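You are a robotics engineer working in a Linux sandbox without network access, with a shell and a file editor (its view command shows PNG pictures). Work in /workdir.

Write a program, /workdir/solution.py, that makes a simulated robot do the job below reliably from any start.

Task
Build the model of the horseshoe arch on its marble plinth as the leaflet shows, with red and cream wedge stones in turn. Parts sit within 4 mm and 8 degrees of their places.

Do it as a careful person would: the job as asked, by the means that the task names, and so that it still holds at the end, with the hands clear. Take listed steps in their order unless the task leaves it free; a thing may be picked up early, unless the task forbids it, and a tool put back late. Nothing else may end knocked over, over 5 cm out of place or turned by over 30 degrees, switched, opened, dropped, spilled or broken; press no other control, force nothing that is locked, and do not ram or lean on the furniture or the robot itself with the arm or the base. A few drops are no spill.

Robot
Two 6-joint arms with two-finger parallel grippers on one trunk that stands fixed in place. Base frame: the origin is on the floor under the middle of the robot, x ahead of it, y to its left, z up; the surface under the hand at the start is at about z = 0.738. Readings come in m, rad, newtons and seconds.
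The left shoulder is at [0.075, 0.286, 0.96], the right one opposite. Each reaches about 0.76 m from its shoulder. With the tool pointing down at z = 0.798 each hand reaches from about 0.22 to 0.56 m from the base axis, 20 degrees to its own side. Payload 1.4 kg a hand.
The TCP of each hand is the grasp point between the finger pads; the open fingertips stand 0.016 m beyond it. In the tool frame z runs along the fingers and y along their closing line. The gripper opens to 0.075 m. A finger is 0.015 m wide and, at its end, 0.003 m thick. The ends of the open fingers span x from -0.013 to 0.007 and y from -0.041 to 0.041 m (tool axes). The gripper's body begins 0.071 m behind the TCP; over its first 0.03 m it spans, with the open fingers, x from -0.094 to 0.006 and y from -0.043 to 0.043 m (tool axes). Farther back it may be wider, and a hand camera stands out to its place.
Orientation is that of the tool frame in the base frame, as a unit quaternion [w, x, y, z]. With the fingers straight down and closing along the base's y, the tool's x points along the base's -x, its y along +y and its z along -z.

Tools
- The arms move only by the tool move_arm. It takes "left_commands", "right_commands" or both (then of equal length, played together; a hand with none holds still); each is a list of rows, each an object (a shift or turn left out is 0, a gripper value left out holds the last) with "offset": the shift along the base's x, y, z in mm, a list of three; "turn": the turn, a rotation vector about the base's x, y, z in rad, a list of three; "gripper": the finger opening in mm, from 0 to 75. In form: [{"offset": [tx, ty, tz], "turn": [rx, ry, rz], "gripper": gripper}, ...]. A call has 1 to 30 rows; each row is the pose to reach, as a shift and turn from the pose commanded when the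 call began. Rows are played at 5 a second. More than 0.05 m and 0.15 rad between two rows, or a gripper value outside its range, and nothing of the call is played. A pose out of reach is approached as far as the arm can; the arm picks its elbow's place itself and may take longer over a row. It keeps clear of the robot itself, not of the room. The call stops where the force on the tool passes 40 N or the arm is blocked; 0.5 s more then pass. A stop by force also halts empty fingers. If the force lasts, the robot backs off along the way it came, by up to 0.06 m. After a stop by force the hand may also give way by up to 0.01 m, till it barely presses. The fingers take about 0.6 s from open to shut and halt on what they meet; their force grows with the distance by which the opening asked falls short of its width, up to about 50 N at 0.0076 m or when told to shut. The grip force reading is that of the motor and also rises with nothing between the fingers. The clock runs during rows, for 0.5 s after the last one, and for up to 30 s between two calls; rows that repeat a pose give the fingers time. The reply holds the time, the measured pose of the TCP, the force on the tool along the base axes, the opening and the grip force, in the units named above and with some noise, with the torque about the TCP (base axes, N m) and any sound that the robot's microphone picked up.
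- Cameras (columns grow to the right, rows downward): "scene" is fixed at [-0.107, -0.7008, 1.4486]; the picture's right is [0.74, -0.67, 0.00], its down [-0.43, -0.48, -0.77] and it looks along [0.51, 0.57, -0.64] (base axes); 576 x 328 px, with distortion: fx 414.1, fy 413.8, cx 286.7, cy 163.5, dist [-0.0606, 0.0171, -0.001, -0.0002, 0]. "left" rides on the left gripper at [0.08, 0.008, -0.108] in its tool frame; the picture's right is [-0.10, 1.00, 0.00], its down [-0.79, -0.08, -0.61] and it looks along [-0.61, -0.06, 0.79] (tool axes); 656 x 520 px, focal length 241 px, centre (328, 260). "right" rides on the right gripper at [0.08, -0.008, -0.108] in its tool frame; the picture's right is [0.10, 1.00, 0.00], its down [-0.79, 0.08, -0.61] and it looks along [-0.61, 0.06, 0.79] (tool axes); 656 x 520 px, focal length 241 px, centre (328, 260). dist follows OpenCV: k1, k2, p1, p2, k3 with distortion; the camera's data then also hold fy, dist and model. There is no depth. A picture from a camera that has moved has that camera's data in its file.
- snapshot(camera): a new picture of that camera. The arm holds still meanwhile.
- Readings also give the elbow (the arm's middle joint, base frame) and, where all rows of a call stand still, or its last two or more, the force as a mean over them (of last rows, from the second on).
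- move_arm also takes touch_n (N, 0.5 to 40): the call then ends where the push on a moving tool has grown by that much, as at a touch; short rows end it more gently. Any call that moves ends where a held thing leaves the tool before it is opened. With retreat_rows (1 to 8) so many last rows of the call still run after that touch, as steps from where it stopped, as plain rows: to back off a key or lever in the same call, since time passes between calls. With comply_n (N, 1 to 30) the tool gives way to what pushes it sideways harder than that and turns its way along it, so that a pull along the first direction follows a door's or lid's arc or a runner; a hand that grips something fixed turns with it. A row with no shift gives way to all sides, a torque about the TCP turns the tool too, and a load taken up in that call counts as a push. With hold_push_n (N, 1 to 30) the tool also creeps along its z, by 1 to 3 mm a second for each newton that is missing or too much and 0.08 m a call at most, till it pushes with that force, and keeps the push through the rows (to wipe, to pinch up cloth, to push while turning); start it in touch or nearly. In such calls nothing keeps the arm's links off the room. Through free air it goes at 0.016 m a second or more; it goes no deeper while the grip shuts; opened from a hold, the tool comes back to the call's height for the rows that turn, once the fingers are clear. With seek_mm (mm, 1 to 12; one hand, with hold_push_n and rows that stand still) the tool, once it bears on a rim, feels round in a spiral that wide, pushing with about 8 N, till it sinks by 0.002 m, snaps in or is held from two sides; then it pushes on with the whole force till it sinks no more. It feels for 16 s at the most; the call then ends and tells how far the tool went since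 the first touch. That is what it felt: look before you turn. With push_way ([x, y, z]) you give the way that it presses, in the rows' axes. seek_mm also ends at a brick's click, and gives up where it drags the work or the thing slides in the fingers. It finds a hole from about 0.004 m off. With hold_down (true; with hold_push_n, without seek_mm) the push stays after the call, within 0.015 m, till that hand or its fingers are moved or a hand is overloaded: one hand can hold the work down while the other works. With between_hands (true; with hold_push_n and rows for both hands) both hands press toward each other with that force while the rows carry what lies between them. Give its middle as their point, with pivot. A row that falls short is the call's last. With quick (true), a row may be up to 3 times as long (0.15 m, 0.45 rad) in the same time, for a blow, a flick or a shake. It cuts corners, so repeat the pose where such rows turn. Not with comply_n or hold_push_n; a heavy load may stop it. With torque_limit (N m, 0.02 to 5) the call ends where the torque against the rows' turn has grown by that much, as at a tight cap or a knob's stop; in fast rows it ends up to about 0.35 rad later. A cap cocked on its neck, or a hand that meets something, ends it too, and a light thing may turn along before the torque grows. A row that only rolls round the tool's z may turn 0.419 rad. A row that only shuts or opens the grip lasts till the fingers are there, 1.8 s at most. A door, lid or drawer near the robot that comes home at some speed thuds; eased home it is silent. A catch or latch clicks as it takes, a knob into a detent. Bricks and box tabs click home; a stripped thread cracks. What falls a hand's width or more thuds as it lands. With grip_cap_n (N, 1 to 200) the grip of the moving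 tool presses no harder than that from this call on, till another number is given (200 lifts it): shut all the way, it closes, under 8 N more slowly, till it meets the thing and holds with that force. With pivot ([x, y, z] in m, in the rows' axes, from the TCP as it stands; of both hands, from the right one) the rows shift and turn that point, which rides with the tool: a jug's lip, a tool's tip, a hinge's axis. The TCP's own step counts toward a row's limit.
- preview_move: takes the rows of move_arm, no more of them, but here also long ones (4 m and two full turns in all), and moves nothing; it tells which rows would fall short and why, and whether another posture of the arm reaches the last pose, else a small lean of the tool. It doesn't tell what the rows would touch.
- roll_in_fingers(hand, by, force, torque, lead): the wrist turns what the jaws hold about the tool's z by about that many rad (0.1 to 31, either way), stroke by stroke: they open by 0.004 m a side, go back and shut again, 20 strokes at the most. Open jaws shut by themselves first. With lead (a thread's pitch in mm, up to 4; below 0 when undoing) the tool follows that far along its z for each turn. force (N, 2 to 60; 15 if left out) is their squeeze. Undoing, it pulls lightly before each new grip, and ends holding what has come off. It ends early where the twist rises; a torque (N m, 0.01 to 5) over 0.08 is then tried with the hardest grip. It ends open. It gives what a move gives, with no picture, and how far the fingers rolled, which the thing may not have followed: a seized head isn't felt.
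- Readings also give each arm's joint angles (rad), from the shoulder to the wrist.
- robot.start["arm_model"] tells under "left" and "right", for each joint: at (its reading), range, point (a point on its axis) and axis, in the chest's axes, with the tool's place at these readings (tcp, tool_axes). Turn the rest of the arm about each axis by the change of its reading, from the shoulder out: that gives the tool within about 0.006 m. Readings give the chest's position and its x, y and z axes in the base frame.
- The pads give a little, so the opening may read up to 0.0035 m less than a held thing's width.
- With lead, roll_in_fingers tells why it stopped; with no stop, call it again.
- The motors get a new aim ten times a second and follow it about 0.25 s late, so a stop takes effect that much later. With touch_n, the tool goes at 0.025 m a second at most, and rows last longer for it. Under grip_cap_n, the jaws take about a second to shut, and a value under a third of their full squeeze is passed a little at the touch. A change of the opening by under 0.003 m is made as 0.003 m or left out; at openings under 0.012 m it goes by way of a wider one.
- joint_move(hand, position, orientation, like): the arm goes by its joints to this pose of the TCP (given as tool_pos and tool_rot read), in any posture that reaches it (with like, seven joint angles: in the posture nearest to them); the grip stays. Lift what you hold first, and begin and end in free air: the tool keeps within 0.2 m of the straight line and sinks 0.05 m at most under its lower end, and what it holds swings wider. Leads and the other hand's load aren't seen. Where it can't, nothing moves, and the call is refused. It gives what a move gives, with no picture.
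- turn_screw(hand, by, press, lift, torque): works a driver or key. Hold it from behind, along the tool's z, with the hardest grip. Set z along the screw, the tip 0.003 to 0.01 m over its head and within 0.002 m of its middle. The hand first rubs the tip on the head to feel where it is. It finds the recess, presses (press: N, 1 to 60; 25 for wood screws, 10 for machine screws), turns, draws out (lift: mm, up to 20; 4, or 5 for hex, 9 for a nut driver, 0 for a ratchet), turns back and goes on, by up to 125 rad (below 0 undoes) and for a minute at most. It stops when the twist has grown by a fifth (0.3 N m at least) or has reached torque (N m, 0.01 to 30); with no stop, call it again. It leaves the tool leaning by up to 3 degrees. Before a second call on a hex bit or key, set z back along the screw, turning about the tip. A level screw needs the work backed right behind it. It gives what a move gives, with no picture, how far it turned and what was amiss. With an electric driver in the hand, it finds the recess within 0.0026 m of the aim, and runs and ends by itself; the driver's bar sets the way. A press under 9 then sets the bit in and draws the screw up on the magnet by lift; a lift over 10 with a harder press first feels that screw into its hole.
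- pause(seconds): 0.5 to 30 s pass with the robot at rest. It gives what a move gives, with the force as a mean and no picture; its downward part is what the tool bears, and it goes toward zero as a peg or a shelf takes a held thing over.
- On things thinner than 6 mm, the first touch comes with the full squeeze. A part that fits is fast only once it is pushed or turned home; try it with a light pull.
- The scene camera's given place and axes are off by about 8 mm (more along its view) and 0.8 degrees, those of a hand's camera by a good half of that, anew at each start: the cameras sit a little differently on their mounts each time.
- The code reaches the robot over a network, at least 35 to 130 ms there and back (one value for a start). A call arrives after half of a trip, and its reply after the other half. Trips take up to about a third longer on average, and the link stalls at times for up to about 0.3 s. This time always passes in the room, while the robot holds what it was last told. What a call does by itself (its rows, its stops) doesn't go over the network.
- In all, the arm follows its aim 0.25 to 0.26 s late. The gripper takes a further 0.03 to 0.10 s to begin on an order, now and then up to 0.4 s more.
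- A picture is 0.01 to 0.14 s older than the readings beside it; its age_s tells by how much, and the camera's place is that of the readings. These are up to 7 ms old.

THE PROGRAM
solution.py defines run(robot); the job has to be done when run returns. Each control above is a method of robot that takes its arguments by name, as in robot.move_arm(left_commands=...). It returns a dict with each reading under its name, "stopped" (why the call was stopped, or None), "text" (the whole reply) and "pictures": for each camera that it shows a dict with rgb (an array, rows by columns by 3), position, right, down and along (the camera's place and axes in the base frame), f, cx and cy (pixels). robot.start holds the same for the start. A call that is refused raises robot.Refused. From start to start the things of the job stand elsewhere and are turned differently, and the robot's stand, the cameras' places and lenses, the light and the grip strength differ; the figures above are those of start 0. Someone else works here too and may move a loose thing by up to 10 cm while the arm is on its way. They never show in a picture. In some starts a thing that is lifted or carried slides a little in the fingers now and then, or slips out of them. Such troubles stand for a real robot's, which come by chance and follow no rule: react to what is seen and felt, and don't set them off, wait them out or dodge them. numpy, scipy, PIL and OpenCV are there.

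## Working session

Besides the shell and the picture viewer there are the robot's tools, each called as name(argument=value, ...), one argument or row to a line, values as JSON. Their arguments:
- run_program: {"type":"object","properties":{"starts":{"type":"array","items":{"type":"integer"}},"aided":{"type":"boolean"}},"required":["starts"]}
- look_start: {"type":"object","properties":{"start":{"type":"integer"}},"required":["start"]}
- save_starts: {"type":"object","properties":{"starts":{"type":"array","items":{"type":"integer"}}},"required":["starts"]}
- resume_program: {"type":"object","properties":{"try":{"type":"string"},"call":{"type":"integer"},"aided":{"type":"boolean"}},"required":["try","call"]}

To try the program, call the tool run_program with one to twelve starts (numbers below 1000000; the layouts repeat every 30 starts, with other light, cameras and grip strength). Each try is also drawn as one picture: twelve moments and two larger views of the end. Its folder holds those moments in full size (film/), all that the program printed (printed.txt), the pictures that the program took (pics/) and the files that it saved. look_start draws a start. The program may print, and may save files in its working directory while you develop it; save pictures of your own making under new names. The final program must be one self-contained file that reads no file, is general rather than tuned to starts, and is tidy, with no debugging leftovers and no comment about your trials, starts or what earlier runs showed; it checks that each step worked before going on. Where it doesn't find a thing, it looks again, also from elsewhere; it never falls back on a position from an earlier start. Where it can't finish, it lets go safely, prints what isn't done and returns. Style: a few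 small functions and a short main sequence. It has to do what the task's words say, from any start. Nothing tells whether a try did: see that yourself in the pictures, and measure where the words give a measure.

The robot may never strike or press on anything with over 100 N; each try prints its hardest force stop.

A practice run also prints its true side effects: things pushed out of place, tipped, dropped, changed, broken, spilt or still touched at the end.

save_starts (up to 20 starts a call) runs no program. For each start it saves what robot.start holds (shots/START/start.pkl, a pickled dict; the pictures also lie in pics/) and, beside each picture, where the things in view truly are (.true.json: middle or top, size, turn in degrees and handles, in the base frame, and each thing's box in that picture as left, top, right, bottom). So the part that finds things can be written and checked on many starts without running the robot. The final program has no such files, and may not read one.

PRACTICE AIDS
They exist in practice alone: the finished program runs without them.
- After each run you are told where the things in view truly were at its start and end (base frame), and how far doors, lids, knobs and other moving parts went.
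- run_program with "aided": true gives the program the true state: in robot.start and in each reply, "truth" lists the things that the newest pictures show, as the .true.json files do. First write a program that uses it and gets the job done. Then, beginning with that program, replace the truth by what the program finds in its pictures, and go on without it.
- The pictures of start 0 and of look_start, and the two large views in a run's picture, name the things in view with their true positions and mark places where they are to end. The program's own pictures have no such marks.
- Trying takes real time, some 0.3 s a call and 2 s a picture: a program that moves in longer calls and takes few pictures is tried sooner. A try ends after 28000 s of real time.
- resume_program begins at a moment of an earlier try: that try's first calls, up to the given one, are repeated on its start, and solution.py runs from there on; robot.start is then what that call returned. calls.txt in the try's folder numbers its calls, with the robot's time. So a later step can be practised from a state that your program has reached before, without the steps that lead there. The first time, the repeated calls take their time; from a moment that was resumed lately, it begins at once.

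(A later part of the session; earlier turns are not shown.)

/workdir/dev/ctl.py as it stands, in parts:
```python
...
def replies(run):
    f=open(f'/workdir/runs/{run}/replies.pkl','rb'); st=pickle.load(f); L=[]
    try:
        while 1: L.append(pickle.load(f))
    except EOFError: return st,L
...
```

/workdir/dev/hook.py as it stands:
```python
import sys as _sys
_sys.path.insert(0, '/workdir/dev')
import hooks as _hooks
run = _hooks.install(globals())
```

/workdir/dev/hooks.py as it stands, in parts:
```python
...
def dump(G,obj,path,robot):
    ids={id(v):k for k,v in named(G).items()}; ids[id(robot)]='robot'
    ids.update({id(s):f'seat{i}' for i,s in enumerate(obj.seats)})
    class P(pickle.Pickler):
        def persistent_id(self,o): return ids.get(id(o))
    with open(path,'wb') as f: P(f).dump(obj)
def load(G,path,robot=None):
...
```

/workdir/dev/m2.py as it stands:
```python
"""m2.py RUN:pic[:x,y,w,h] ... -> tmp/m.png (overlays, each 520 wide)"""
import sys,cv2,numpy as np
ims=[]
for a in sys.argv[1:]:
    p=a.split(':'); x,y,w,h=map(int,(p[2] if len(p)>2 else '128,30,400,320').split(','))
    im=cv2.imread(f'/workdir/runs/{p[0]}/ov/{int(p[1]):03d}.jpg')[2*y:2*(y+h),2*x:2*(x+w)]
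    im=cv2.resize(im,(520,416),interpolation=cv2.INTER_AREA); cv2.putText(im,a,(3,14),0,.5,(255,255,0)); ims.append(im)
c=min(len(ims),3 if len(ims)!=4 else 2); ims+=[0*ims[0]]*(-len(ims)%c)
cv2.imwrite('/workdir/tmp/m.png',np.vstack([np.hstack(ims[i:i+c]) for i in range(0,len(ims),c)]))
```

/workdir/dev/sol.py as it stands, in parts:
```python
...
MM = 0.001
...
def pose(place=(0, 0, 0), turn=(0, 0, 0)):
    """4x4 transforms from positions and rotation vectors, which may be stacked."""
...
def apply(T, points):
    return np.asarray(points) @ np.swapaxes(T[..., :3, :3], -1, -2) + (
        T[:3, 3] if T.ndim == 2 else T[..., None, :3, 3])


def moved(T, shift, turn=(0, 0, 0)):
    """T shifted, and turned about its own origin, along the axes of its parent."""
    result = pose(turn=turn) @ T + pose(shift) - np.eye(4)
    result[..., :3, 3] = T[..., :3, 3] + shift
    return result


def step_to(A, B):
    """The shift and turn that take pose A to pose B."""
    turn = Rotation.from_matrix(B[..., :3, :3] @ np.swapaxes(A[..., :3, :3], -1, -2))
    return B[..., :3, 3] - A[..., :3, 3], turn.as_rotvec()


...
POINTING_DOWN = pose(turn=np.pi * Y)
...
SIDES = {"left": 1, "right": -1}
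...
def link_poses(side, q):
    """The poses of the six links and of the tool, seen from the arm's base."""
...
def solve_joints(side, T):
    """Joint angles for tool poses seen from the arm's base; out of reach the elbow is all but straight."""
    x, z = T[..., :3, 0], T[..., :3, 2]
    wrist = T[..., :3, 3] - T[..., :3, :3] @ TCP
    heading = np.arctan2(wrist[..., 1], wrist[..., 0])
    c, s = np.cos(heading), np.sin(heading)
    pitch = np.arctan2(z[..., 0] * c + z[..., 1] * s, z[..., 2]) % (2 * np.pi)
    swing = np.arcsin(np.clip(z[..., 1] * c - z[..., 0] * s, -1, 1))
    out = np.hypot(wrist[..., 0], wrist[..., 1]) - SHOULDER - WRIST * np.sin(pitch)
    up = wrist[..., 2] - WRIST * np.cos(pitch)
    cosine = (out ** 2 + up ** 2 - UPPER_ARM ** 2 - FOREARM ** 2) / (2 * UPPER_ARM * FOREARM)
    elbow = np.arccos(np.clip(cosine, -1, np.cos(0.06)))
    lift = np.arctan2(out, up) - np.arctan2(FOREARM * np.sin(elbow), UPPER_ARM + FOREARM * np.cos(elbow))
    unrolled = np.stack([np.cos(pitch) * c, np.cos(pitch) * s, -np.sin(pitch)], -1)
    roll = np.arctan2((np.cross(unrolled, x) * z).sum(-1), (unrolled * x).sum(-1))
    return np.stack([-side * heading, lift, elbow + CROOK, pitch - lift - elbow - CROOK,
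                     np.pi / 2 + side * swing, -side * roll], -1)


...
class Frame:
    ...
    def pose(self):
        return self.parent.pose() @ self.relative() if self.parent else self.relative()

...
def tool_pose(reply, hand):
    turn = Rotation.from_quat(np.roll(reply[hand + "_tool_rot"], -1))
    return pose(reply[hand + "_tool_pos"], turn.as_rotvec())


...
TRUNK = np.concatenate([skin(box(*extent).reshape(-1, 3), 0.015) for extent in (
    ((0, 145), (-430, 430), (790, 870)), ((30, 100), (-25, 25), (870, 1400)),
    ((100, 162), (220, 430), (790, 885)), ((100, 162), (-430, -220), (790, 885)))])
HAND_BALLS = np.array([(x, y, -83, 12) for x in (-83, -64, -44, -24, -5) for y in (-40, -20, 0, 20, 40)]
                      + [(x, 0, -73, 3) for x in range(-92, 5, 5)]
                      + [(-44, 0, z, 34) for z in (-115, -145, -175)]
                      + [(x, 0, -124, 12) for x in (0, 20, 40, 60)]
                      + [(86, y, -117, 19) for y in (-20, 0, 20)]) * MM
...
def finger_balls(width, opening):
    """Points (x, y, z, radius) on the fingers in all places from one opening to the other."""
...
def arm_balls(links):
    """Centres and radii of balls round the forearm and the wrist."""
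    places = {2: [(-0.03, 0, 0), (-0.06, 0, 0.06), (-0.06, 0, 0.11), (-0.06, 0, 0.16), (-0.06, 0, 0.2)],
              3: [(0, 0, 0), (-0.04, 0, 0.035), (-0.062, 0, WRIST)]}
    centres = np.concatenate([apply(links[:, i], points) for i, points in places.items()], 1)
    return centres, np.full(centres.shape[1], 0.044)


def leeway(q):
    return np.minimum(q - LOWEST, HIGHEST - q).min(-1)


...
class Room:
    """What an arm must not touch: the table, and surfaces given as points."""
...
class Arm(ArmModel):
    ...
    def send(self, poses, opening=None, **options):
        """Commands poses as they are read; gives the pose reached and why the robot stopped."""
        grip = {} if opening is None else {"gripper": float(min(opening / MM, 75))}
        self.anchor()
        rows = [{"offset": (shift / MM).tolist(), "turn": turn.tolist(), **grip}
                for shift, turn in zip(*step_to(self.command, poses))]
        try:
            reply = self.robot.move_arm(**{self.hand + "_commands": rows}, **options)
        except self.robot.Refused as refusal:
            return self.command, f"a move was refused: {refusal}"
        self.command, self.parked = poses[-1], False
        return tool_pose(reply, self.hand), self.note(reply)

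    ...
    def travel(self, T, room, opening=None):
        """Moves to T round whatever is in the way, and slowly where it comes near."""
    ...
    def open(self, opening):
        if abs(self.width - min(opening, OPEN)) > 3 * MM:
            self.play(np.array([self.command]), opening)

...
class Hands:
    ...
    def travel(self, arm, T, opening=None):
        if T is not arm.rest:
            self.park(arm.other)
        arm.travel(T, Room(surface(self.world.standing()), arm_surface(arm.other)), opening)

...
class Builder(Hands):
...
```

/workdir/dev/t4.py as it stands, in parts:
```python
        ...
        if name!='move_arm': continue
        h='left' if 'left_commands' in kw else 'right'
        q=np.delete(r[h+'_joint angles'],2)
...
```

```bash
cd /workdir/dev; export OMP_NUM_THREADS=1; cat > t9.py <<'E'
from st import *
from sol import *
import re
for run in sorted(glob.glob('/workdir/runs/0[2-4]*')):
    run=run.split('/')[-1]
    try: st,L=replies(run)
    except Exception: continue
    for n,name,kw,r in L:
        if 'out of reach' in r.get('text',''):
            h='left' if kw.get('left_commands') else 'right'
            T=tool_pose(r,h); t=r['text']; i=t.index('out of reach'); 
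            q=solve_joints(SIDES[h],inv(pose((0.06,0.3*SIDES[h],0.96)))@T)
            print(run,n,h[0],(T[:3,3]*1e3).round(),np.degrees(q).round(),t[max(0,i-40):i+150].replace('\n',' ')[:190])
E
python t9.py | cut -c1-290 | tail -32; python m2.py 040_start224:136 040_start224:146
```

```text
023_start86 20 l [280. 111. 819.] [ 59.  25. 120.  42. 109. -64.] t_elbow: [0.127, 0.1879, 1.2] left hand out of reach, approached as far as the arm can: row 17 (row 17: the arm would meet the robot's body; short by 0.009 m and 0.087 rad) right_tool_pos: [
024_start90 70 r [274. -55. 808.] [ 65.  34. 109.  46. 109. -61.] ow: [0.1299, -0.148, 1.1792] right hand out of reach, approached as far as the arm can: row 7 (row 7: the arm would meet the robot's body; short by 0.006 m and 0.087 rad) right joints allow 
024_start90 89 r [286.  21. 809.] [ 70.  41.  96.  46. 111. -77.] ow: [0.127, -0.1191, 1.1599] right hand out of reach, approached as far as the arm can: row 1 (row 1: the arm would meet the robot's body; short by 0.006 m and 0.0 rad) right joints allow a 
024_start90 91 r [286.  21. 809.] [ 70.  41.  96.  47. 111. -76.] ow: [0.1269, -0.119, 1.1591] right hand out of reach, approached as far as the arm can: row 1 (row 1: the arm would meet the robot's body; short by 0.003 m and 0.017 rad) right joints allow 
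024_start94 371 l [313.  40. 809.] [ 69.  56.  88.  57. 154.  23.] bow: [0.1458, 0.0779, 1.1091] left hand out of reach, approached as far as the arm can: row 5 (row 5: the arm would meet the robot's body; short by 0.004 m and 0.0 rad) right_tool_pos: [0.20
024_start94 374 l [314.  39. 809.] [ 69.  56.  88.  58. 154.  23.] lbow: [0.147, 0.0781, 1.1079] left hand out of reach, approached as far as the arm can: row 6 (row 6: the arm would meet the robot's body; short by 0.008 m and 0.0 rad) right_tool_pos: [0.20
024_start94 377 l [314.  39. 809.] [ 69.  56.  88.  57. 154.  23.] lbow: [0.147, 0.0768, 1.1081] left hand out of reach, approached as far as the arm can: row 5 (row 5: the arm would meet the robot's body; short by 0.004 m and 0.0 rad) right_tool_pos: [0.20
024_start94 380 l [314.  40. 810.] [ 69.  56.  88.  57. 154.  23.] lbow: [0.1461, 0.0779, 1.109] left hand out of reach, approached as far as the arm can: row 5 (row 5: the arm would meet the robot's body; short by 0.004 m and 0.0 rad) right_tool_pos: [0.20
024_start94 383 l [315.  40. 809.] [ 69.  56.  88.  57. 154.  23.] bow: [0.1471, 0.0779, 1.1079] left hand out of reach, approached as far as the arm can: row 6 (row 6: the arm would meet the robot's body; short by 0.008 m and 0.0 rad) right_tool_pos: [0.20
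024_start94 386 l [313.  40. 809.] [ 69.  56.  88.  57. 154.  23.] elbow: [0.1462, 0.078, 1.108] left hand out of reach, approached as far as the arm can: row 5 (row 5: the arm would meet the robot's body; short by 0.003 m and 0.0 rad) right_tool_pos: [0.20
024_start94 389 l [314.  40. 809.] [ 69.  56.  88.  57. 154.  23.] elbow: [0.1459, 0.078, 1.108] left hand out of reach, approached as far as the arm can: row 6 (row 6: the arm would meet the robot's body; short by 0.008 m and 0.0 rad) right_tool_pos: [0.20
024_start94 392 l [313.  39. 809.] [ 69.  56.  88.  58. 154.  23.] lbow: [0.1459, 0.077, 1.1081] left hand out of reach, approached as far as the arm can: row 5 (row 5: the arm would meet the robot's body; short by 0.003 m and 0.0 rad) right_tool_pos: [0.20
024_start94 395 l [312.  39. 809.] [ 69.  56.  88.  57. 154.  23.] elbow: [0.1459, 0.078, 1.108] left hand out of reach, approached as far as the arm can: row 5 (row 5: the arm would meet the robot's body; short by 0.003 m and 0.0 rad) right_tool_pos: [0.20
032_start94 373 l [313.  41. 810.] [ 69.  55.  90.  55. 154.  22.] bow: [0.1448, 0.0802, 1.1129] left hand out of reach, approached as far as the arm can: row 5 (row 5: the arm would meet the robot's body; short by 0.004 m and 0.0 rad) right_tool_pos: [0.20
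032_start94 376 l [313.  41. 810.] [ 69.  55.  90.  56. 154.  22.] lbow: [0.145, 0.0788, 1.1111] left hand out of reach, approached as far as the arm can: row 5 (row 5: the arm would meet the robot's body; short by 0.003 m and 0.0 rad) right_tool_pos: [0.20
032_start94 379 l [313.  41. 810.] [ 69.  55.  90.  56. 154.  22.] bow: [0.1451, 0.0789, 1.1111] left hand out of reach, approached as far as the arm can: row 5 (row 5: the arm would meet the robot's body; short by 0.004 m and 0.0 rad) right_tool_pos: [0.20
032_start94 382 l [313.  41. 810.] [ 69.  55.  90.  56. 154.  22.] _elbow: [0.1451, 0.08, 1.112] left hand out of reach, approached as far as the arm can: row 5 (row 5: the arm would meet the robot's body; short by 0.003 m and 0.0 rad) right_tool_pos: [0.20
032_start94 385 l [313.  41. 810.] [ 69.  55.  89.  56. 154.  22.] lbow: [0.1451, 0.0791, 1.111] left hand out of reach, approached as far as the arm can: row 5 (row 5: the arm would meet the robot's body; short by 0.003 m and 0.0 rad) right_tool_pos: [0.20
032_start94 388 l [313.  41. 809.] [ 69.  55.  89.  56. 154.  22.] lbow: [0.1448, 0.0791, 1.111] left hand out of reach, approached as far as the arm can: row 5 (row 5: the arm would meet the robot's body; short by 0.003 m and 0.0 rad) right_tool_pos: [0.20
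032_start94 391 l [314.  41. 810.] [ 69.  55.  89.  56. 154.  22.] lbow: [0.1451, 0.0792, 1.111] left hand out of reach, approached as far as the arm can: row 5 (row 5: the arm would meet the robot's body; short by 0.003 m and 0.0 rad) right_tool_pos: [0.20
032_start94 394 l [312.  41. 810.] [ 69.  55.  90.  56. 154.  22.] bow: [0.1452, 0.0788, 1.1108] left hand out of reach, approached as far as the arm can: row 5 (row 5: the arm would meet the robot's body; short by 0.004 m and 0.0 rad) right_tool_pos: [0.20
032_start94 397 l [313.  41. 810.] [ 69.  55.  90.  56. 154.  22.] lbow: [0.1449, 0.0791, 1.111] left hand out of reach, approached as far as the arm can: row 5 (row 5: the arm would meet the robot's body; short by 0.004 m and 0.0 rad) right_tool_pos: [0.20
040_start218 154 r [ 251. -244.  889.] [ 16. -21. 142.  41.  92.  10.] bow: [-0.012, -0.321, 1.206] right hand out of reach, approached as far as the arm can: row 10 (row 10: the arm would meet the robot's body; short by 0.012 m and 0.052 rad) right joints allo
040_start224 402 r [267.  74. 777.] [ 61.  39. 100.  23.  95.  22.] ow: [0.1511, -0.1371, 1.165] right hand out of reach, approached as far as the arm can: row 9 (row 9: the arm would meet the robot's body; short by 0.005 m and 0.017 rad) right joints allow 
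040_start224 429 r [267.  76. 779.] [61. 39. 99. 24. 95. 23.] ow: [0.1509, -0.1371, 1.165] right hand out of reach, approached as far as the arm can: row 7 (row 7: the arm would meet the robot's body; short by 0.004 m and 0.0 rad) right joints allow a 
040_start224 537 r [194. -85. 834.] [60. 38. 99. 69. 92. -5.] bow: [0.1488, -0.142, 1.169] right hand out of reach, approached as far as the arm can: row 24 (row 24: the arm would meet the robot's body; short by 0.016 m and 0.035 rad) right joints allo
040_start224 542 l [ 192. -138.  868.] [ 64.  26. 107.  14.  56. -36.] elbow: [0.1189, 0.178, 1.197] left hand out of reach, approached as far as the arm can: row 2 (row 2: the arm would meet the robot's body; short by 0.018 m and 0.0 rad) right_tool_pos: [0.18
040_start224 547 r [193. -91. 849.] [ 59.  20. 114.  55.  91.  -6.] lbow: [0.117, -0.204, 1.207] right hand out of reach, approached as far as the arm can: row 24 (row 24: the arm would meet the robot's body; short by 0.007 m and 0.017 rad) right joints allo
040_start224 549 r [193. -92. 848.] [ 59.  21. 114.  55.  91.  -6.] ow: [0.1179, -0.2021, 1.207] right hand out of reach, approached as far as the arm can: row 1 (row 1: the arm would meet the robot's body; short by 0.004 m and 0.017 rad) right joints allow 
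040_start224 554 l [ 194. -136.  866.] [ 64.  26. 107.  14.  56. -36.] lbow: [0.1201, 0.178, 1.1971] left hand out of reach, approached as far as the arm can: row 2 (row 2: the arm would meet the robot's body; short by 0.014 m and 0.0 rad) right_tool_pos: [0.18
040_start224 559 r [194. -89. 845.] [ 59.  22. 113.  55.  91.  -6.] lbow: [0.12, -0.199, 1.2049] right hand out of reach, approached as far as the arm can: row 25 (row 25: the arm would meet the robot's body; short by 0.016 m and 0.017 rad) right joints allo
040_start224 561 r [193. -89. 844.] [ 59.  22. 113.  55.  91.  -6.] ow: [0.1201, -0.198, 1.2049] right hand out of reach, approached as far as the arm can: row 1 (row 1: the arm would meet the robot's body; short by 0.003 m and 0.017 rad) right joints allow 
```

View /workdir/runs/040_start224/film.png

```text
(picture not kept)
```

```bash
cd /workdir/dev; export OMP_NUM_THREADS=1; cat > t9.py <<'E'
from st import *
from sol import *
import re
seen=set(); tree=cKDTree(TRUNK)
for run in sorted(glob.glob('/workdir/runs/0[0-4]*')):
    run=run.split('/')[-1]
    try: st,L=replies(run)
    except Exception: continue
    for n,name,kw,r in L:
        if "meet the robot's body" in r.get('text','') and name=='move_arm':
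            h='left' if kw.get('left_commands') else 'right'
            T=tool_pose(r,h); key=tuple((T[:3,3]*50).round())
            if key in seen: continue
            seen.add(key); S=pose((0.06,0.3*SIDES[h],0.96))
            q=solve_joints(SIDES[h],inv(S)@T); lk=S@link_poses(SIDES[h],q[None])
            B=np.r_[HAND_BALLS,finger_balls(.043,.043)]
            c=apply(T,B[:,:3]); d=tree.query(c)[0]-B[:,3]; i=d.argmin()
            ca,ra=arm_balls(lk); da=tree.query(ca[0])[0]-ra; j=da.argmin()
            print(run,n,h[0],(T[:3,3]*1e3).round(),'hand %.0f'%(d[i]*1e3),(B[i]*1e3).round(),(c[i]*1e3).round(),'arm %.0f'%(da[j]*1e3),j,(ca[0,j]*1e3).round())
E
python t9.py; sed -n 1,75p src/10_geometry.py | grep -n "def \|=" | head -50; grep -n "def solve_joints" -B32 -A28 src/20_parts.py
```

```text
019_start61 217 l [320. 328. 829.] hand -2 [  86.   20. -117.   19.] [177. 319. 863.] arm 119 5 [ 201.  310. 1041.]
021_start80 27 l [ 288. -111.  820.] hand 16 [-83. -40. -83.  12.] [172. -97. 863.] arm -0 1 [ 144.   14. 1148.]
021_start80 30 l [ 287. -110.  819.] hand 15 [-83. -40. -83.  12.] [171. -96. 862.] arm -0 1 [ 144.   14. 1148.]
021_start83 140 l [233. 392. 793.] hand 7 [-83.  40. -83.  12.] [172. 409. 900.] arm 111 7 [296. 390. 963.]
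023_start86 20 l [280. 111. 819.] hand 28 [-83. -40. -83.  12.] [185.  47. 867.] arm 64 3 [ 199.   67. 1103.]
024_start90 70 r [274. -55. 808.] hand 19 [-83.  40. -83.  12.] [175.   4. 855.] arm 38 2 [ 178.  -44. 1128.]
024_start90 89 r [286.  21. 809.] hand 17 [-83.  40. -83.  12.] [174.  45. 854.] arm 15 1 [ 156.  -40. 1156.]
024_start94 371 l [313.  40. 809.] hand 7 [  86.  -20. -117.   19.] [170.  54. 839.] arm 20 0 [ 155.   56. 1127.]
032_start94 382 l [313.  41. 810.] hand 6 [  86.  -20. -117.   19.] [170.  56. 840.] arm 19 0 [ 154.   57. 1129.]
040_start218 154 r [ 251. -244.  889.] hand 70 [  86.  -20. -117.   19.] [ 136. -278.  973.] arm 195 7 [ 298. -232. 1080.]
040_start224 402 r [267.  74. 777.] hand -0 [  86.   20. -117.   19.] [163.  14. 862.] arm 58 1 [ 193.  -64. 1159.]
040_start224 537 r [194. -85. 834.] hand 13 [  6.  44. -39.   2.] [159. -56. 872.] arm 59 1 [ 191.  -69. 1167.]
040_start224 542 l [ 192. -138.  868.] hand 18 [ -6. -25.  16.   0.] [ 163. -143.  863.] arm 41 2 [ 172.   69. 1168.]
040_start224 547 r [193. -91. 849.] hand 12 [  6.  39. -24.   2.] [157. -76. 874.] arm 65 3 [ 197.  -69. 1139.]
18:MM = 0.001
19:TABLE = 0.738  # The world frame is tied to the table top; the arms' height above it is estimated.
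20:X, Y, Z = np.eye(3)
21:RANDOM = np.random.default_rng(0)
30:def pose(place=(0, 0, 0), turn=(0, 0, 0)):
32:    place, turn = np.broadcast_arrays(np.asarray(place, float), np.asarray(turn, float))
33:    T = np.zeros(place.shape[:-1] + (4, 4))
34:    matrices = Rotation.from_rotvec(turn.reshape(-1, 3).copy()).as_matrix()
35:    T[..., :3, :3], T[..., :3, 3], T[..., 3, 3] = matrices.reshape(place.shape + (3,)), place, 1
39:def spins(axis, count, span=2 * np.pi):
40:    return pose(turn=np.outer(np.arange(count) * span / count, axis))
43:def apply(T, points):
45:        T[:3, 3] if T.ndim == 2 else T[..., None, :3, 3])
48:def moved(T, shift, turn=(0, 0, 0)):
50:    result = pose(turn=turn) @ T + pose(shift) - np.eye(4)
51:    result[..., :3, 3] = T[..., :3, 3] + shift
55:def step_to(A, B):
57:    turn = Rotation.from_matrix(B[..., :3, :3] @ np.swapaxes(A[..., :3, :3], -1, -2))
61:def unit(v):
62:    return v / np.maximum(norm(v, axis=-1, keepdims=True), 1e-12)
65:def turn_onto(a, b):
67:    axis = np.cross(a, b)
71:def grid(*axes):
72:    return np.stack(np.meshgrid(*axes, indexing="ij"), -1).reshape(-1, len(axes)).astype(float)
75:def span(reach, step):
185-SHOULDER, UPPER_ARM, FOREARM, CROOK, WRIST = 0.02, 0.264, 0.25224, 0.24018, 0.074
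186-TCP = np.array([0.044, 0, 0.1663])
187-WEIGHTS = [(1, (0, 0, 0.13), 13.7), (2, (-0.05, 0, 0.12), 9.3), (3, (-0.03, 0, 0.06), 4.4),
188-           (4, (0, 0, 0.035), 3.9), (5, (0, 0, 0.08), 5.9)]  # link, where its weight acts, and N
189-GIVE = np.array([0, 0.55, 0.55, 6, 6, 0]) * 1e-3  # rad per N m that the motors do not see
190-STIFFNESS = np.array([80, 80, 80, 10, 10, 10])  # N m per rad that a motor trails its command
191-OPEN = 75 * MM
192-FINGER_SIDE = np.array([(5.5, 16, 3.5), (-6, 16, 3.5), (-18, 3, 4), (-35, -15, 6), (-51, -28, 8),
193-                        (-95, -51, 10), (-95, -70, 20), (5.5, -70, 26), (5.5, -46, 25)])  # x, z, thick
194-FINGERS = {s: Shape([prism(FINGER_SIDE[:, :2], 0, s * FINGER_SIDE[:, 2])], spacing=0.02)
195-           for s in (1, -1)}
196-PALM = Shape([box((-94, 12), (-65, 65), (-200, -66))], spacing=0.02)
197-FINGER_OUTLINE = np.array([(4, 59.8, -42.1), (4, 46.1, -9.4), (5, 40.6, 16.5), (5, 37.8, 15.6),
198-                           (-6, 37.9, 16.5), (-18, 38, 3.7), (-48, 40.4, -26.5)]) * MM
199-OPEN_HAND = Kind("open hand", Shape(
200-    [], [line_on(FINGER_OUTLINE * (1, s, 1), X) for s in (1, -1)], PALM.pieces[:1], 2 * MM))
201-
202-
203-def link_poses(side, q):
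204-    """The poses of the six links and of the tool, seen from the arm's base."""
205-    places = [(0, 0, 0), SHOULDER * X, UPPER_ARM * Z, (-0.06, 0, 0.245), WRIST * Z, (0, 0, 0), TCP]
206-    angles = (q - np.pi / 2 * np.eye(6)[4]) @ np.eye(6, 7)
207-    links = pose(places, joint_axes(side) * angles[..., None])
208-    for i in range(1, 7):
209-        links[..., i, :, :] = links[..., i - 1, :, :] @ links[..., i, :, :]
210-    return links
211-
212-
213-def joint_axes(side):
214-    return np.array([-side * Z, Y, Y, Y, -side * X, -side * Z, 0 * Z])
215-
216-
217:def solve_joints(side, T):
218-    """Joint angles for tool poses seen from the arm's base; out of reach the elbow is all but straight."""
219-    x, z = T[..., :3, 0], T[..., :3, 2]
220-    wrist = T[..., :3, 3] - T[..., :3, :3] @ TCP
221-    heading = np.arctan2(wrist[..., 1], wrist[..., 0])
222-    c, s = np.cos(heading), np.sin(heading)
223-    pitch = np.arctan2(z[..., 0] * c + z[..., 1] * s, z[..., 2]) % (2 * np.pi)
224-    swing = np.arcsin(np.clip(z[..., 1] * c - z[..., 0] * s, -1, 1))
225-    out = np.hypot(wrist[..., 0], wrist[..., 1]) - SHOULDER - WRIST * np.sin(pitch)
226-    up = wrist[..., 2] - WRIST * np.cos(pitch)
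227-    cosine = (out ** 2 + up ** 2 - UPPER_ARM ** 2 - FOREARM ** 2) / (2 * UPPER_ARM * FOREARM)
228-    elbow = np.arccos(np.clip(cosine, -1, np.cos(0.06)))
229-    lift = np.arctan2(out, up) - np.arctan2(FOREARM * np.sin(elbow), UPPER_ARM + FOREARM * np.cos(elbow))
230-    unrolled = np.stack([np.cos(pitch) * c, np.cos(pitch) * s, -np.sin(pitch)], -1)
231-    roll = np.arctan2((np.cross(unrolled, x) * z).sum(-1), (unrolled * x).sum(-1))
232-    return np.stack([-side * heading, lift, elbow + CROOK, pitch - lift - elbow - CROOK,
233-                     np.pi / 2 + side * swing, -side * roll], -1)
234-
235-
236-def stretch(q):
237-    """From 0 to 1, how near the arm is to being straight, where its readings err in other ways."""
238-    return np.clip((0.8 - q[..., 2]) / 0.35, 0, 1)
239-
240-
241-def joint_torques(side, q, weights):
242-    links = link_poses(side, q)
243-    axes = np.einsum("ijk,ik->ij", links[:6, :3, :3], joint_axes(side)[:6])
244-    return sum((np.cross(apply(links[i], centre) - links[:6, :3, 3], -weight * Z) * axes).sum(1) * (np.arange(6) <= i)
245-               for i, centre, weight in weights)
```

```bash
cd /workdir/dev; export OMP_NUM_THREADS=1; cat build.py; cat > mkcal.py <<'E'
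from sol import *
import pickle
rng=np.random.default_rng(1); out=[]; tree=cKDTree(TRUNK)
BOX=np.array([((0, 145), (-430, 430), (790, 870)), ((30, 100), (-25, 25), (870, 1400)),((100, 162), (220, 430), (790, 885)), ((100, 162), (-430, -220), (790, 885)),((20,110),(260,340),(870,1000)),((20,110),(-340,-260),(870,1000))])*MM
def sdf(p):
    d=np.maximum(BOX[:,:,0]-p[:,None],p[:,None]-BOX[:,:,1]); return (norm(d.clip(0),axis=2)+d.max(2).clip(max=0)).min(1)
B=np.r_[HAND_BALLS,finger_balls(.044,.044)]
for h,s in SIDES.items():
    S=pose((0.06,0.3*s,0.96)); n=0
    while n<1300:
        low=n<1000
        tilt=rng.uniform(0,1.25); a=rng.uniform(0,6.3)
        T=pose((rng.uniform(.15,.38),rng.uniform(-.3,.6)*s,rng.uniform(.75,.85) if low else rng.uniform(.85,1.1)),tilt*np.array([np.cos(a),np.sin(a),0]))@pose(turn=rng.uniform(0,6.3)*Z)@POINTING_DOWN
        A=moved(T,(.06,0,.04)); q=solve_joints(s,inv(S)@np.array([T,A]))
        if leeway(q).min()<.05: continue
        lk=S@link_poses(s,q); ca,ra=arm_balls(lk)
        g=min((sdf(apply(T,B[:,:3]))-B[:,3]).min(),(sdf(ca[0])-ra).min())
        if -.012<g<.04 or g>0 and q[0,2]>2.5 and rng.random()<.3: out.append((h,A,T)); n+=1
pickle.dump(out,open('/workdir/dev/cal_poses.pkl','wb')); print(len(out))
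E
python mkcal.py; cat sol.py > ../solution.py; cat >> ../solution.py <<'E'


def run(robot):
    import pickle
    b=Builder(robot); res=[]
    for arm in b.arms:
        arm.travel(arm.rest, Room(TRUNK), 0.044)
    for h,A,T in pickle.load(open('/workdir/dev/cal_poses.pkl','rb')):
        arm=b.arms[h=='right']
        q0=solve_joints(arm.side,inv(arm.socket)@arm.command); q1=solve_joints(arm.side,inv(arm.socket)@A)
        mid=(q0+q1)/2; mid[1:3]=(0.45,1.4)
        P=arm.socket@link_poses(arm.side,np.r_[np.linspace(q0,mid,3)[1:],np.linspace(mid,q1,3)[1:]])[:,-1]
        rows=[{"offset":(s/MM).tolist(),"turn":t.tolist()} for s,t in zip(*step_to(arm.command,np.r_[P,[T]]))]
        try: r=robot.preview_move(**{h+'_commands':rows})
        except robot.Refused as e: r={'text':'REFUSED '+str(e)}
        res.append((h,T,r))
        if len(res)<4: print(r)
    pickle.dump(res,open('cal.pkl','wb'))
E
```

```text
"""joins dev/src into dev/sol.py; with an argument also writes solution.py (final: plain; else with the dev hook)"""
import glob,sys
s=''.join(open(f).read() for f in sorted(glob.glob('/workdir/dev/src/*.py'))).rstrip()+'\n'
open('/workdir/dev/sol.py','w').write(s)
if len(sys.argv)>1:
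    open('/workdir/solution.py','w').write(s if sys.argv[1]=='final' else s+'\n\n'+open('/workdir/dev/hook.py').read())
2600
```

run_program(
  starts=[224],
  aided=true,
)

```text
start 224: the program ran to its end; ended at 159 s after 2602 calls; force stops 0; side effects: none; picture: runs/041_start224/film.png
truly, at the start (base frame, m): marble plinth middle [0.429, -0.009, 0.823], turned -130.0 degrees; column foot middle [0.587, 0.328, 0.751], turned -80.0 degrees; column shaft middle [0.52, 0.235, 0.778], turned -42.0 degrees; column capital middle [0.587, 0.023, 0.755], turned -142.0 degrees; springer block middle [0.69, 0.373, 0.761], turned -39.0 degrees; column foot middle [0.493, -0.109, 0.751], turned 109.0 degrees; column shaft middle [0.357, 0.048, 0.778], turned 73.0 degrees; column capital middle [0.233, -0.269, 0.755], turned 77.0 degrees; springer block middle [0.319, -0.337, 0.761], turned 117.0 degrees; tympanum panel middle [0.679, 0.212, 0.787], turned -20.0 degrees; red wedge stone middle [0.415, 0.233, 0.756], turned -106.0 degrees; cream wedge stone middle [0.216, 0.0, 0.756], turned -124.0 degrees; red wedge stone middle [0.63, 0.11, 0.756], turned -127.0 degrees; cream wedge stone middle [0.27, -0.118, 0.756], turned -111.0 degrees; red wedge stone middle [0.321, 0.0, 0.756], turned -126.0 degrees; cream wedge stone middle [0.456, 0.155, 0.756], turned -132.0 degrees
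truly, at the end (base frame, m): marble plinth middle [0.429, -0.009, 0.823], turned -130.0 degrees; column foot middle [0.587, 0.328, 0.751], turned -80.0 degrees; column shaft middle [0.52, 0.235, 0.778], turned -42.0 degrees; column capital middle [0.587, 0.023, 0.755], turned -142.0 degrees; springer block middle [0.69, 0.373, 0.761], turned -39.0 degrees; column foot middle [0.493, -0.109, 0.751], turned 109.0 degrees; column shaft middle [0.357, 0.048, 0.778], turned 73.0 degrees; column capital middle [0.233, -0.269, 0.755], turned 77.0 degrees; springer block middle [0.319, -0.337, 0.761], turned 117.0 degrees; tympanum panel middle [0.679, 0.212, 0.787], turned -20.0 degrees; red wedge stone middle [0.415, 0.233, 0.756], turned -106.0 degrees; cream wedge stone middle [0.216, 0.0, 0.756], turned -124.0 degrees; red wedge stone middle [0.63, 0.11, 0.756], turned -127.0 degrees; cream wedge stone middle [0.27, -0.118, 0.756], turned -111.0 degrees; red wedge stone middle [0.321, 0.0, 0.756], turned -126.0 degrees; cream wedge stone middle [0.456, 0.155, 0.756], turned -132.0 degrees
oot_top_z': [0.736, 0.775]}], 'pictures': {}}
{'stopped': None, 'text': 'every row is in reach', 'every row is in reach': '', 'truth': [{'name': 'marble plinth', 'centre': [0.429, -0.009, 0.823], 'size': [0.26, 0.1, 0.16], 'yaw': -130.0, 'tilt': 0, 'foot_top_z': [0.743, 0.903]}, {'name': 'column foot', 'centre': [0.587, 0.328, 0.751], 'size': [0.039, 0.039, 0.016], 'yaw': -80.0, 'tilt': 0, 'foot_top_z': [0.743, 0.759]}, {'name': 'column shaft', 'centre': [0.52, 0.235, 0.778], 'size': [0.024, 0.024, 0.07], 'yaw': -42.0, 'tilt': 0, 'foot_top_z': [0.743, 0.813]}, {'name': 'column capital', 'centre': [0.587, 0.023, 0.755], 'size': [0.042, 0.042, 0.024], 'yaw': -142.0, 'tilt': 0, 'foot_top_z':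 [0.743, 0.767]}, {'name': 'springer block', 'centre': [0.69, 0.373, 0.761], 'size': [0.055, 0.03, 0.036], 'yaw': -39.0, 'tilt': 0, 'foot_top_z': [0.743, 0.779]}, {'name': 'column foot', 'centre': [0.493, -0.109, 0.751], 'size': [0.039, 0.039, 0.016], 'yaw': 109.0, 'tilt': 0, 'foot_top_z': [0.743, 0.759]}, {'name': 'column shaft', 'centre': [0.357, 0.048, 0.778], 'size': [0.024, 0.024, 0.07], 'yaw': 73.0, 'tilt': 0, 'foot_top_z': [0.743, 0.813]}, {'name': 'column capital', 'centre': [0.233, -0.269, 0.755], 'size': [0.042, 0.042, 0.024], 'yaw': 77.0, 'tilt': 0, 'foot_top_z': [0.743, 0.767]}, {'name': 'springer block', 'centre': [0.319, -0.337, 0.761], 'size': [0.055, 0.03, 0.036], 'yaw': 117.0, 'tilt': 0, 'foot_top_z': [0.743, 0.779]}, {'name': 'tympanum panel', 'centre': [0.679, 0.212, 0.787], 'size': [0.123, 0.037, 0.089], 'yaw': -20.0, 'tilt': 0, 'foot_top_z': [0.743, 0.832]}, {'name': 'red wedge stone', 'centre': [0.415, 0.233, 0.756], 'size': [0.033, 0.03, 0.039], 'yaw': -106.0, 'tilt': 80, 'foot_top_z': [0.736, 0.775]}, {'name': 'cream wedge stone', 'centre': [0.216, 0.0, 0.756], 'size': [0.033, 0.03, 0.039], 'yaw': -124.0, 'tilt': 80, 'foot_top_z': [0.736, 0.775]}, {'name': 'red wedge stone', 'centre': [0.63, 0.11, 0.756], 'size': [0.033, 0.03, 0.039], 'yaw': -127.0, 'tilt': 80, 'foot_top_z': [0.736, 0.775]}, {'name': 'cream wedge stone', 'centre': [0.27, -0.118, 0.756], 'size': [0.033, 0.03, 0.039], 'yaw': -111.0, 'tilt': 80, 'foot_top_z': [0.736, 0.775]}, {'name': 'red wedge stone', 'centre': [0.321, 0.0, 0.756], 'size': [0.033, 0.03, 0.039], 'yaw': -126.0, 'tilt': 80, 'foot_top_z': [0.736, 0.775]}, {'name': 'cream wedge stone', 'centre': [0.456, 0.155, 0.756], 'size': [0.033, 0.03, 0.039], 'yaw': -132.0, 'tilt': 80, 'foot_top_z': [0.736, 0.775]}], 'pictures': {}}
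```

```bash
cd /workdir/dev; export OMP_NUM_THREADS=1; python build.py x; cat > t10.py <<'E'
from sol import *
import pickle,re,collections
res=pickle.load(open('/workdir/runs/041_start224/cal.pkl','rb'))
C=collections.Counter(re.sub(r'-?\d+\.\d+','#',r['text'])[:130] for h,T,r in res)
for k,v in C.most_common(12): print(v,k.replace('\n','|'))
E
python t10.py
```

```text
1995 every row is in reach
171 left hand would fall short: row 5 (row 5: the arm would meet the robot's body; short by # m and # rad; no clear posture reaches th
161 right hand would fall short: row 5 (row 5: the arm would meet the robot's body; short by # m and # rad; no clear posture reaches t
60 left hand would fall short: row 4, 5 (row 4: joint 6 at its end (1 is at the shoulder); short by # m and # rad; another posture of
55 right hand would fall short: row 4, 5 (row 4: joint 6 at its end (1 is at the shoulder); short by # m and # rad; another posture o
43 right hand would fall short: row 4, 5 (row 4: joint 6 at its end (1 is at the shoulder); short by # m and # rad; no clear posture 
28 left hand would fall short: row 4, 5 (row 4: joint 6 at its end (1 is at the shoulder); short by # m and # rad; no clear posture r
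21 left hand would fall short: row 4, 5 (row 4: joint 4 at its end (1 is at the shoulder); short by # m and # rad; another posture of
11 right hand would fall short: row 4, 5 (row 4: joint 4 at its end (1 is at the shoulder); short by # m and # rad; another posture o
9 right hand would fall short: row 4 (row 4: the arm can't take that pose from this posture; short by # m and # rad; another posture
7 right hand would fall short: row 4, 5 (row 4: the arm can't take that pose from this posture; short by # m and # rad; no clear pos
5 left hand would fall short: row 4 (row 4: joint 4 at its end (1 is at the shoulder); short by # m and # rad; another posture of th
```

```bash
cd /workdir/dev; export OMP_NUM_THREADS=1; cat > t10.py <<'E'
from sol import *
import pickle,re,collections
np.set_printoptions(precision=0,suppress=True,linewidth=200)
res=pickle.load(open('/workdir/runs/041_start224/cal.pkl','rb'))
res=[(h,T,'body' in r['text']) for h,T,r in res if r['text'].startswith('every') or "short: row 5 (row 5: the arm would meet the robot's body" in r['text']]
BOX=np.array([((0, 145), (-430, 430), (790, 870)), ((30, 100), (-25, 25), (870, 1400)),((100, 162), (220, 430), (790, 885)), ((100, 162), (-430, -220), (790, 885)),((20,110),(260,340),(870,1000)),((20,110),(-340,-260),(870,1000))])*MM
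def sdf(p,BOX=BOX):
    d=np.maximum(BOX[:,:,0]-p[...,None,:],p[...,None,:]-BOX[:,:,1]); return norm(d.clip(0),axis=-1)+d.max(-1).clip(max=0)
B=np.r_[HAND_BALLS,finger_balls(.044,.044)]
P=[];Q=[]
for h,T,bad in res:
    s=SIDES[h]; S=pose((0.06,0.3*s,0.96)); q=solve_joints(s,inv(S)@T); ca,ra=arm_balls(S@link_poses(s,q[None])); P.append(np.r_[apply(T,B[:,:3]),ca[0]]); Q.append(q)
P=np.array(P); Q=np.array(Q); R=np.r_[B[:,3],ra]; bad=np.array([r[2] for r in res])
grp=np.array(['rail']*45+['motor']*3+['stalk']*4+['cam']*3+['finger']*(len(B)-55)+['arm']*8)
D=sdf(P)-R[:,None]; g=D.min((1,2))*1e3; ball=D.min(2).argmin(1); bx=D.min(1).argmin(1)
if __name__=='__main__':
  edges=[-15,-5,0,3,6,9,12,15,20,25,30,40,500]
  print('      ',edges)
  for b_,nm in (([0],'beam'),([1],'post'),([2,3],'plate'),([4,5],'should')):
    for G in dict.fromkeys(grp):
        m=np.isin(bx,b_)&(grp[ball]==G)
        if m.sum()>5: print(f'{nm:6}{G:7}',*[f"{(bad&k).sum():3}/{k.sum():<3}" for a,z in zip(edges,edges[1:]) for k in [m&(g>=a)&(g<z)]])
  for i in np.flatnonzero(bad&(g>20)): print(res[i][0][0],'%.0f'%g[i],grp[ball[i]],bx[i],P[i,ball[i]]*1e3,np.degrees(Q[i]))
E
python t10.py
```

```text
       [-15, -5, 0, 3, 6, 9, 12, 15, 20, 25, 30, 40, 500]
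beam  rail     12/12    8/8     4/4     3/3     5/7     4/6     1/2     1/2     0/5     0/6     0/6     0/1  
beam  motor     2/2     4/5     1/1     0/0     0/0     0/0     0/0     0/3     0/1     0/3     0/0     0/0  
beam  cam      30/57   12/38    4/14    2/18    1/17    2/22    1/19    0/29    0/30    0/51    0/63    0/5  
beam  finger   33/34   26/28   15/17    9/13   13/16    8/12    5/14    2/13    0/20    0/16    0/24    0/1  
beam  arm       1/1     0/1     0/0     0/0     1/1     0/0     0/0     1/2     0/0     0/1     0/1     0/0  
post  rail      0/0     0/1     0/2     0/0     0/2     0/0     0/0     0/0     0/1     0/2     0/2     0/0  
post  cam       2/8     3/11    1/4     1/9     1/7     0/5     0/7     0/8     0/11    0/9     0/15    0/0  
post  arm       1/15    1/16    0/13    1/9     0/7     0/12    0/7     0/18    0/15    0/19    0/26    0/1  
plate rail     13/21    8/18    1/9     1/10    0/8     0/16    0/8     0/14    0/15    0/19    0/36    0/24 
plate motor     1/2     0/3     0/0     0/2     0/3     0/0     0/1     0/3     0/2     0/5     0/2     0/6  
plate cam      10/51    1/43    0/28    0/24    0/23    0/38    0/32    0/50    0/47    0/61    0/106   0/26 
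plate finger   37/56   21/39    4/21    1/19    0/19    0/17    0/26    0/42    1/30    0/40    0/71    0/3  
plate arm       1/4     1/3     0/1     0/3     0/1     0/5     0/2     0/6     0/6     0/3     0/14    0/11 
shouldrail      1/2     1/2     0/3     0/0     0/2     0/1     0/0     0/4     0/2     0/0     0/6     0/0  
shouldmotor     0/1     0/0     0/0     0/0     0/1     0/0     0/0     0/0     0/2     0/1     0/0     0/2  
shouldcam       5/13    3/9     0/3     0/7     2/8     0/13    0/4     0/10    1/9     0/15    0/25    0/3  
shouldfinger    0/0     0/0     0/1     0/2     0/0     0/0     0/2     0/2     0/3     0/2     0/3     0/0  
shouldarm       0/0     0/0     0/3     0/0     0/0     0/2     0/0     0/6     0/4     0/5     0/14    0/11 
l 20 cam 4 [  91.  255. 1039.] [ 55.   4. 137.  78. 133.  12.]
r 22 finger 3 [ 159. -366.  907.] [-30. -24. 136.  68.  86.   8.]
```

```bash
cd /workdir/dev; export OMP_NUM_THREADS=1; cat > t11.py <<'E'
from t10 import *
def boxes(v):
    bx_,bz0,bz1,by,px,py,sx,sy,sz=v
    return np.array([((0,bx_),(-by,by),(bz0,bz1)),((30,px),(-py,py),(870,1400)),((0,sx),(300-sy,300+sy),(870,sz)),((0,sx),(-300-sy,-300+sy),(870,sz))])*MM
def gap(v,m):
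    return (sdf(P[:,m],boxes(v))-R[m,None]).min((1,2))*1e3
thin=np.ones(len(R),bool); thin[55:-8]=np.arange(len(R)-63)%2==0
for name,m in (('nocam',thin&~np.isin(grp,['cam','stalk'])),('all',thin)):
    v=np.array([160,790,880,440,100,25,110,40,1000.])
    def loss(v):
        g=gap(v,m); s=1/(1+np.exp(((g-2.5)/2).clip(-30,30))); return (4*(1-s)*bad+s*~bad).sum()
    best=loss(v)
    for step in (16,8,4,2):
        for _ in range(2):
            for i in range(len(v)):
                for d in (step,-step):
                    u=v.copy(); u[i]+=d; l=loss(u)
                    if l<best-.05: best,v=l,u
    g=gap(v,m); print(name,v,'missed',(bad&(g>2.5)).sum(),'needless',(~bad&(g<=2.5)).sum(),'of',bad.sum(),len(bad),'missed gaps',np.sort(g[bad&(g>2.5)]))
E
time python t11.py
```

```text
nocam [162. 782. 868. 430.  68.   9. 110.  28. 976.] missed 53 needless 116 of 337 2332 missed gaps [ 3.  4.  4.  5.  9. 10. 11. 13. 17. 19. 22. 24. 25. 25. 26. 26. 27. 32. 32. 34. 34. 35. 38. 38. 38. 39. 42. 43. 44. 45. 46. 46. 46. 48. 60. 62. 64. 65. 67. 69. 69. 70. 70. 71. 71. 72. 72. 74. 77.
 83. 87. 87. 97.]
all [ 162.  784.  854.  430.   68.    9.   86.   44. 1010.] missed 26 needless 155 of 337 2332 missed gaps [ 3.  3.  3.  3.  3.  4.  5.  5.  5.  7.  7.  7.  7.  8.  9. 10. 10. 11. 12. 12. 15. 15. 19. 20. 24. 30.]
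real	0m51.980s
user	0m45.953s
sys	0m4.769s
```

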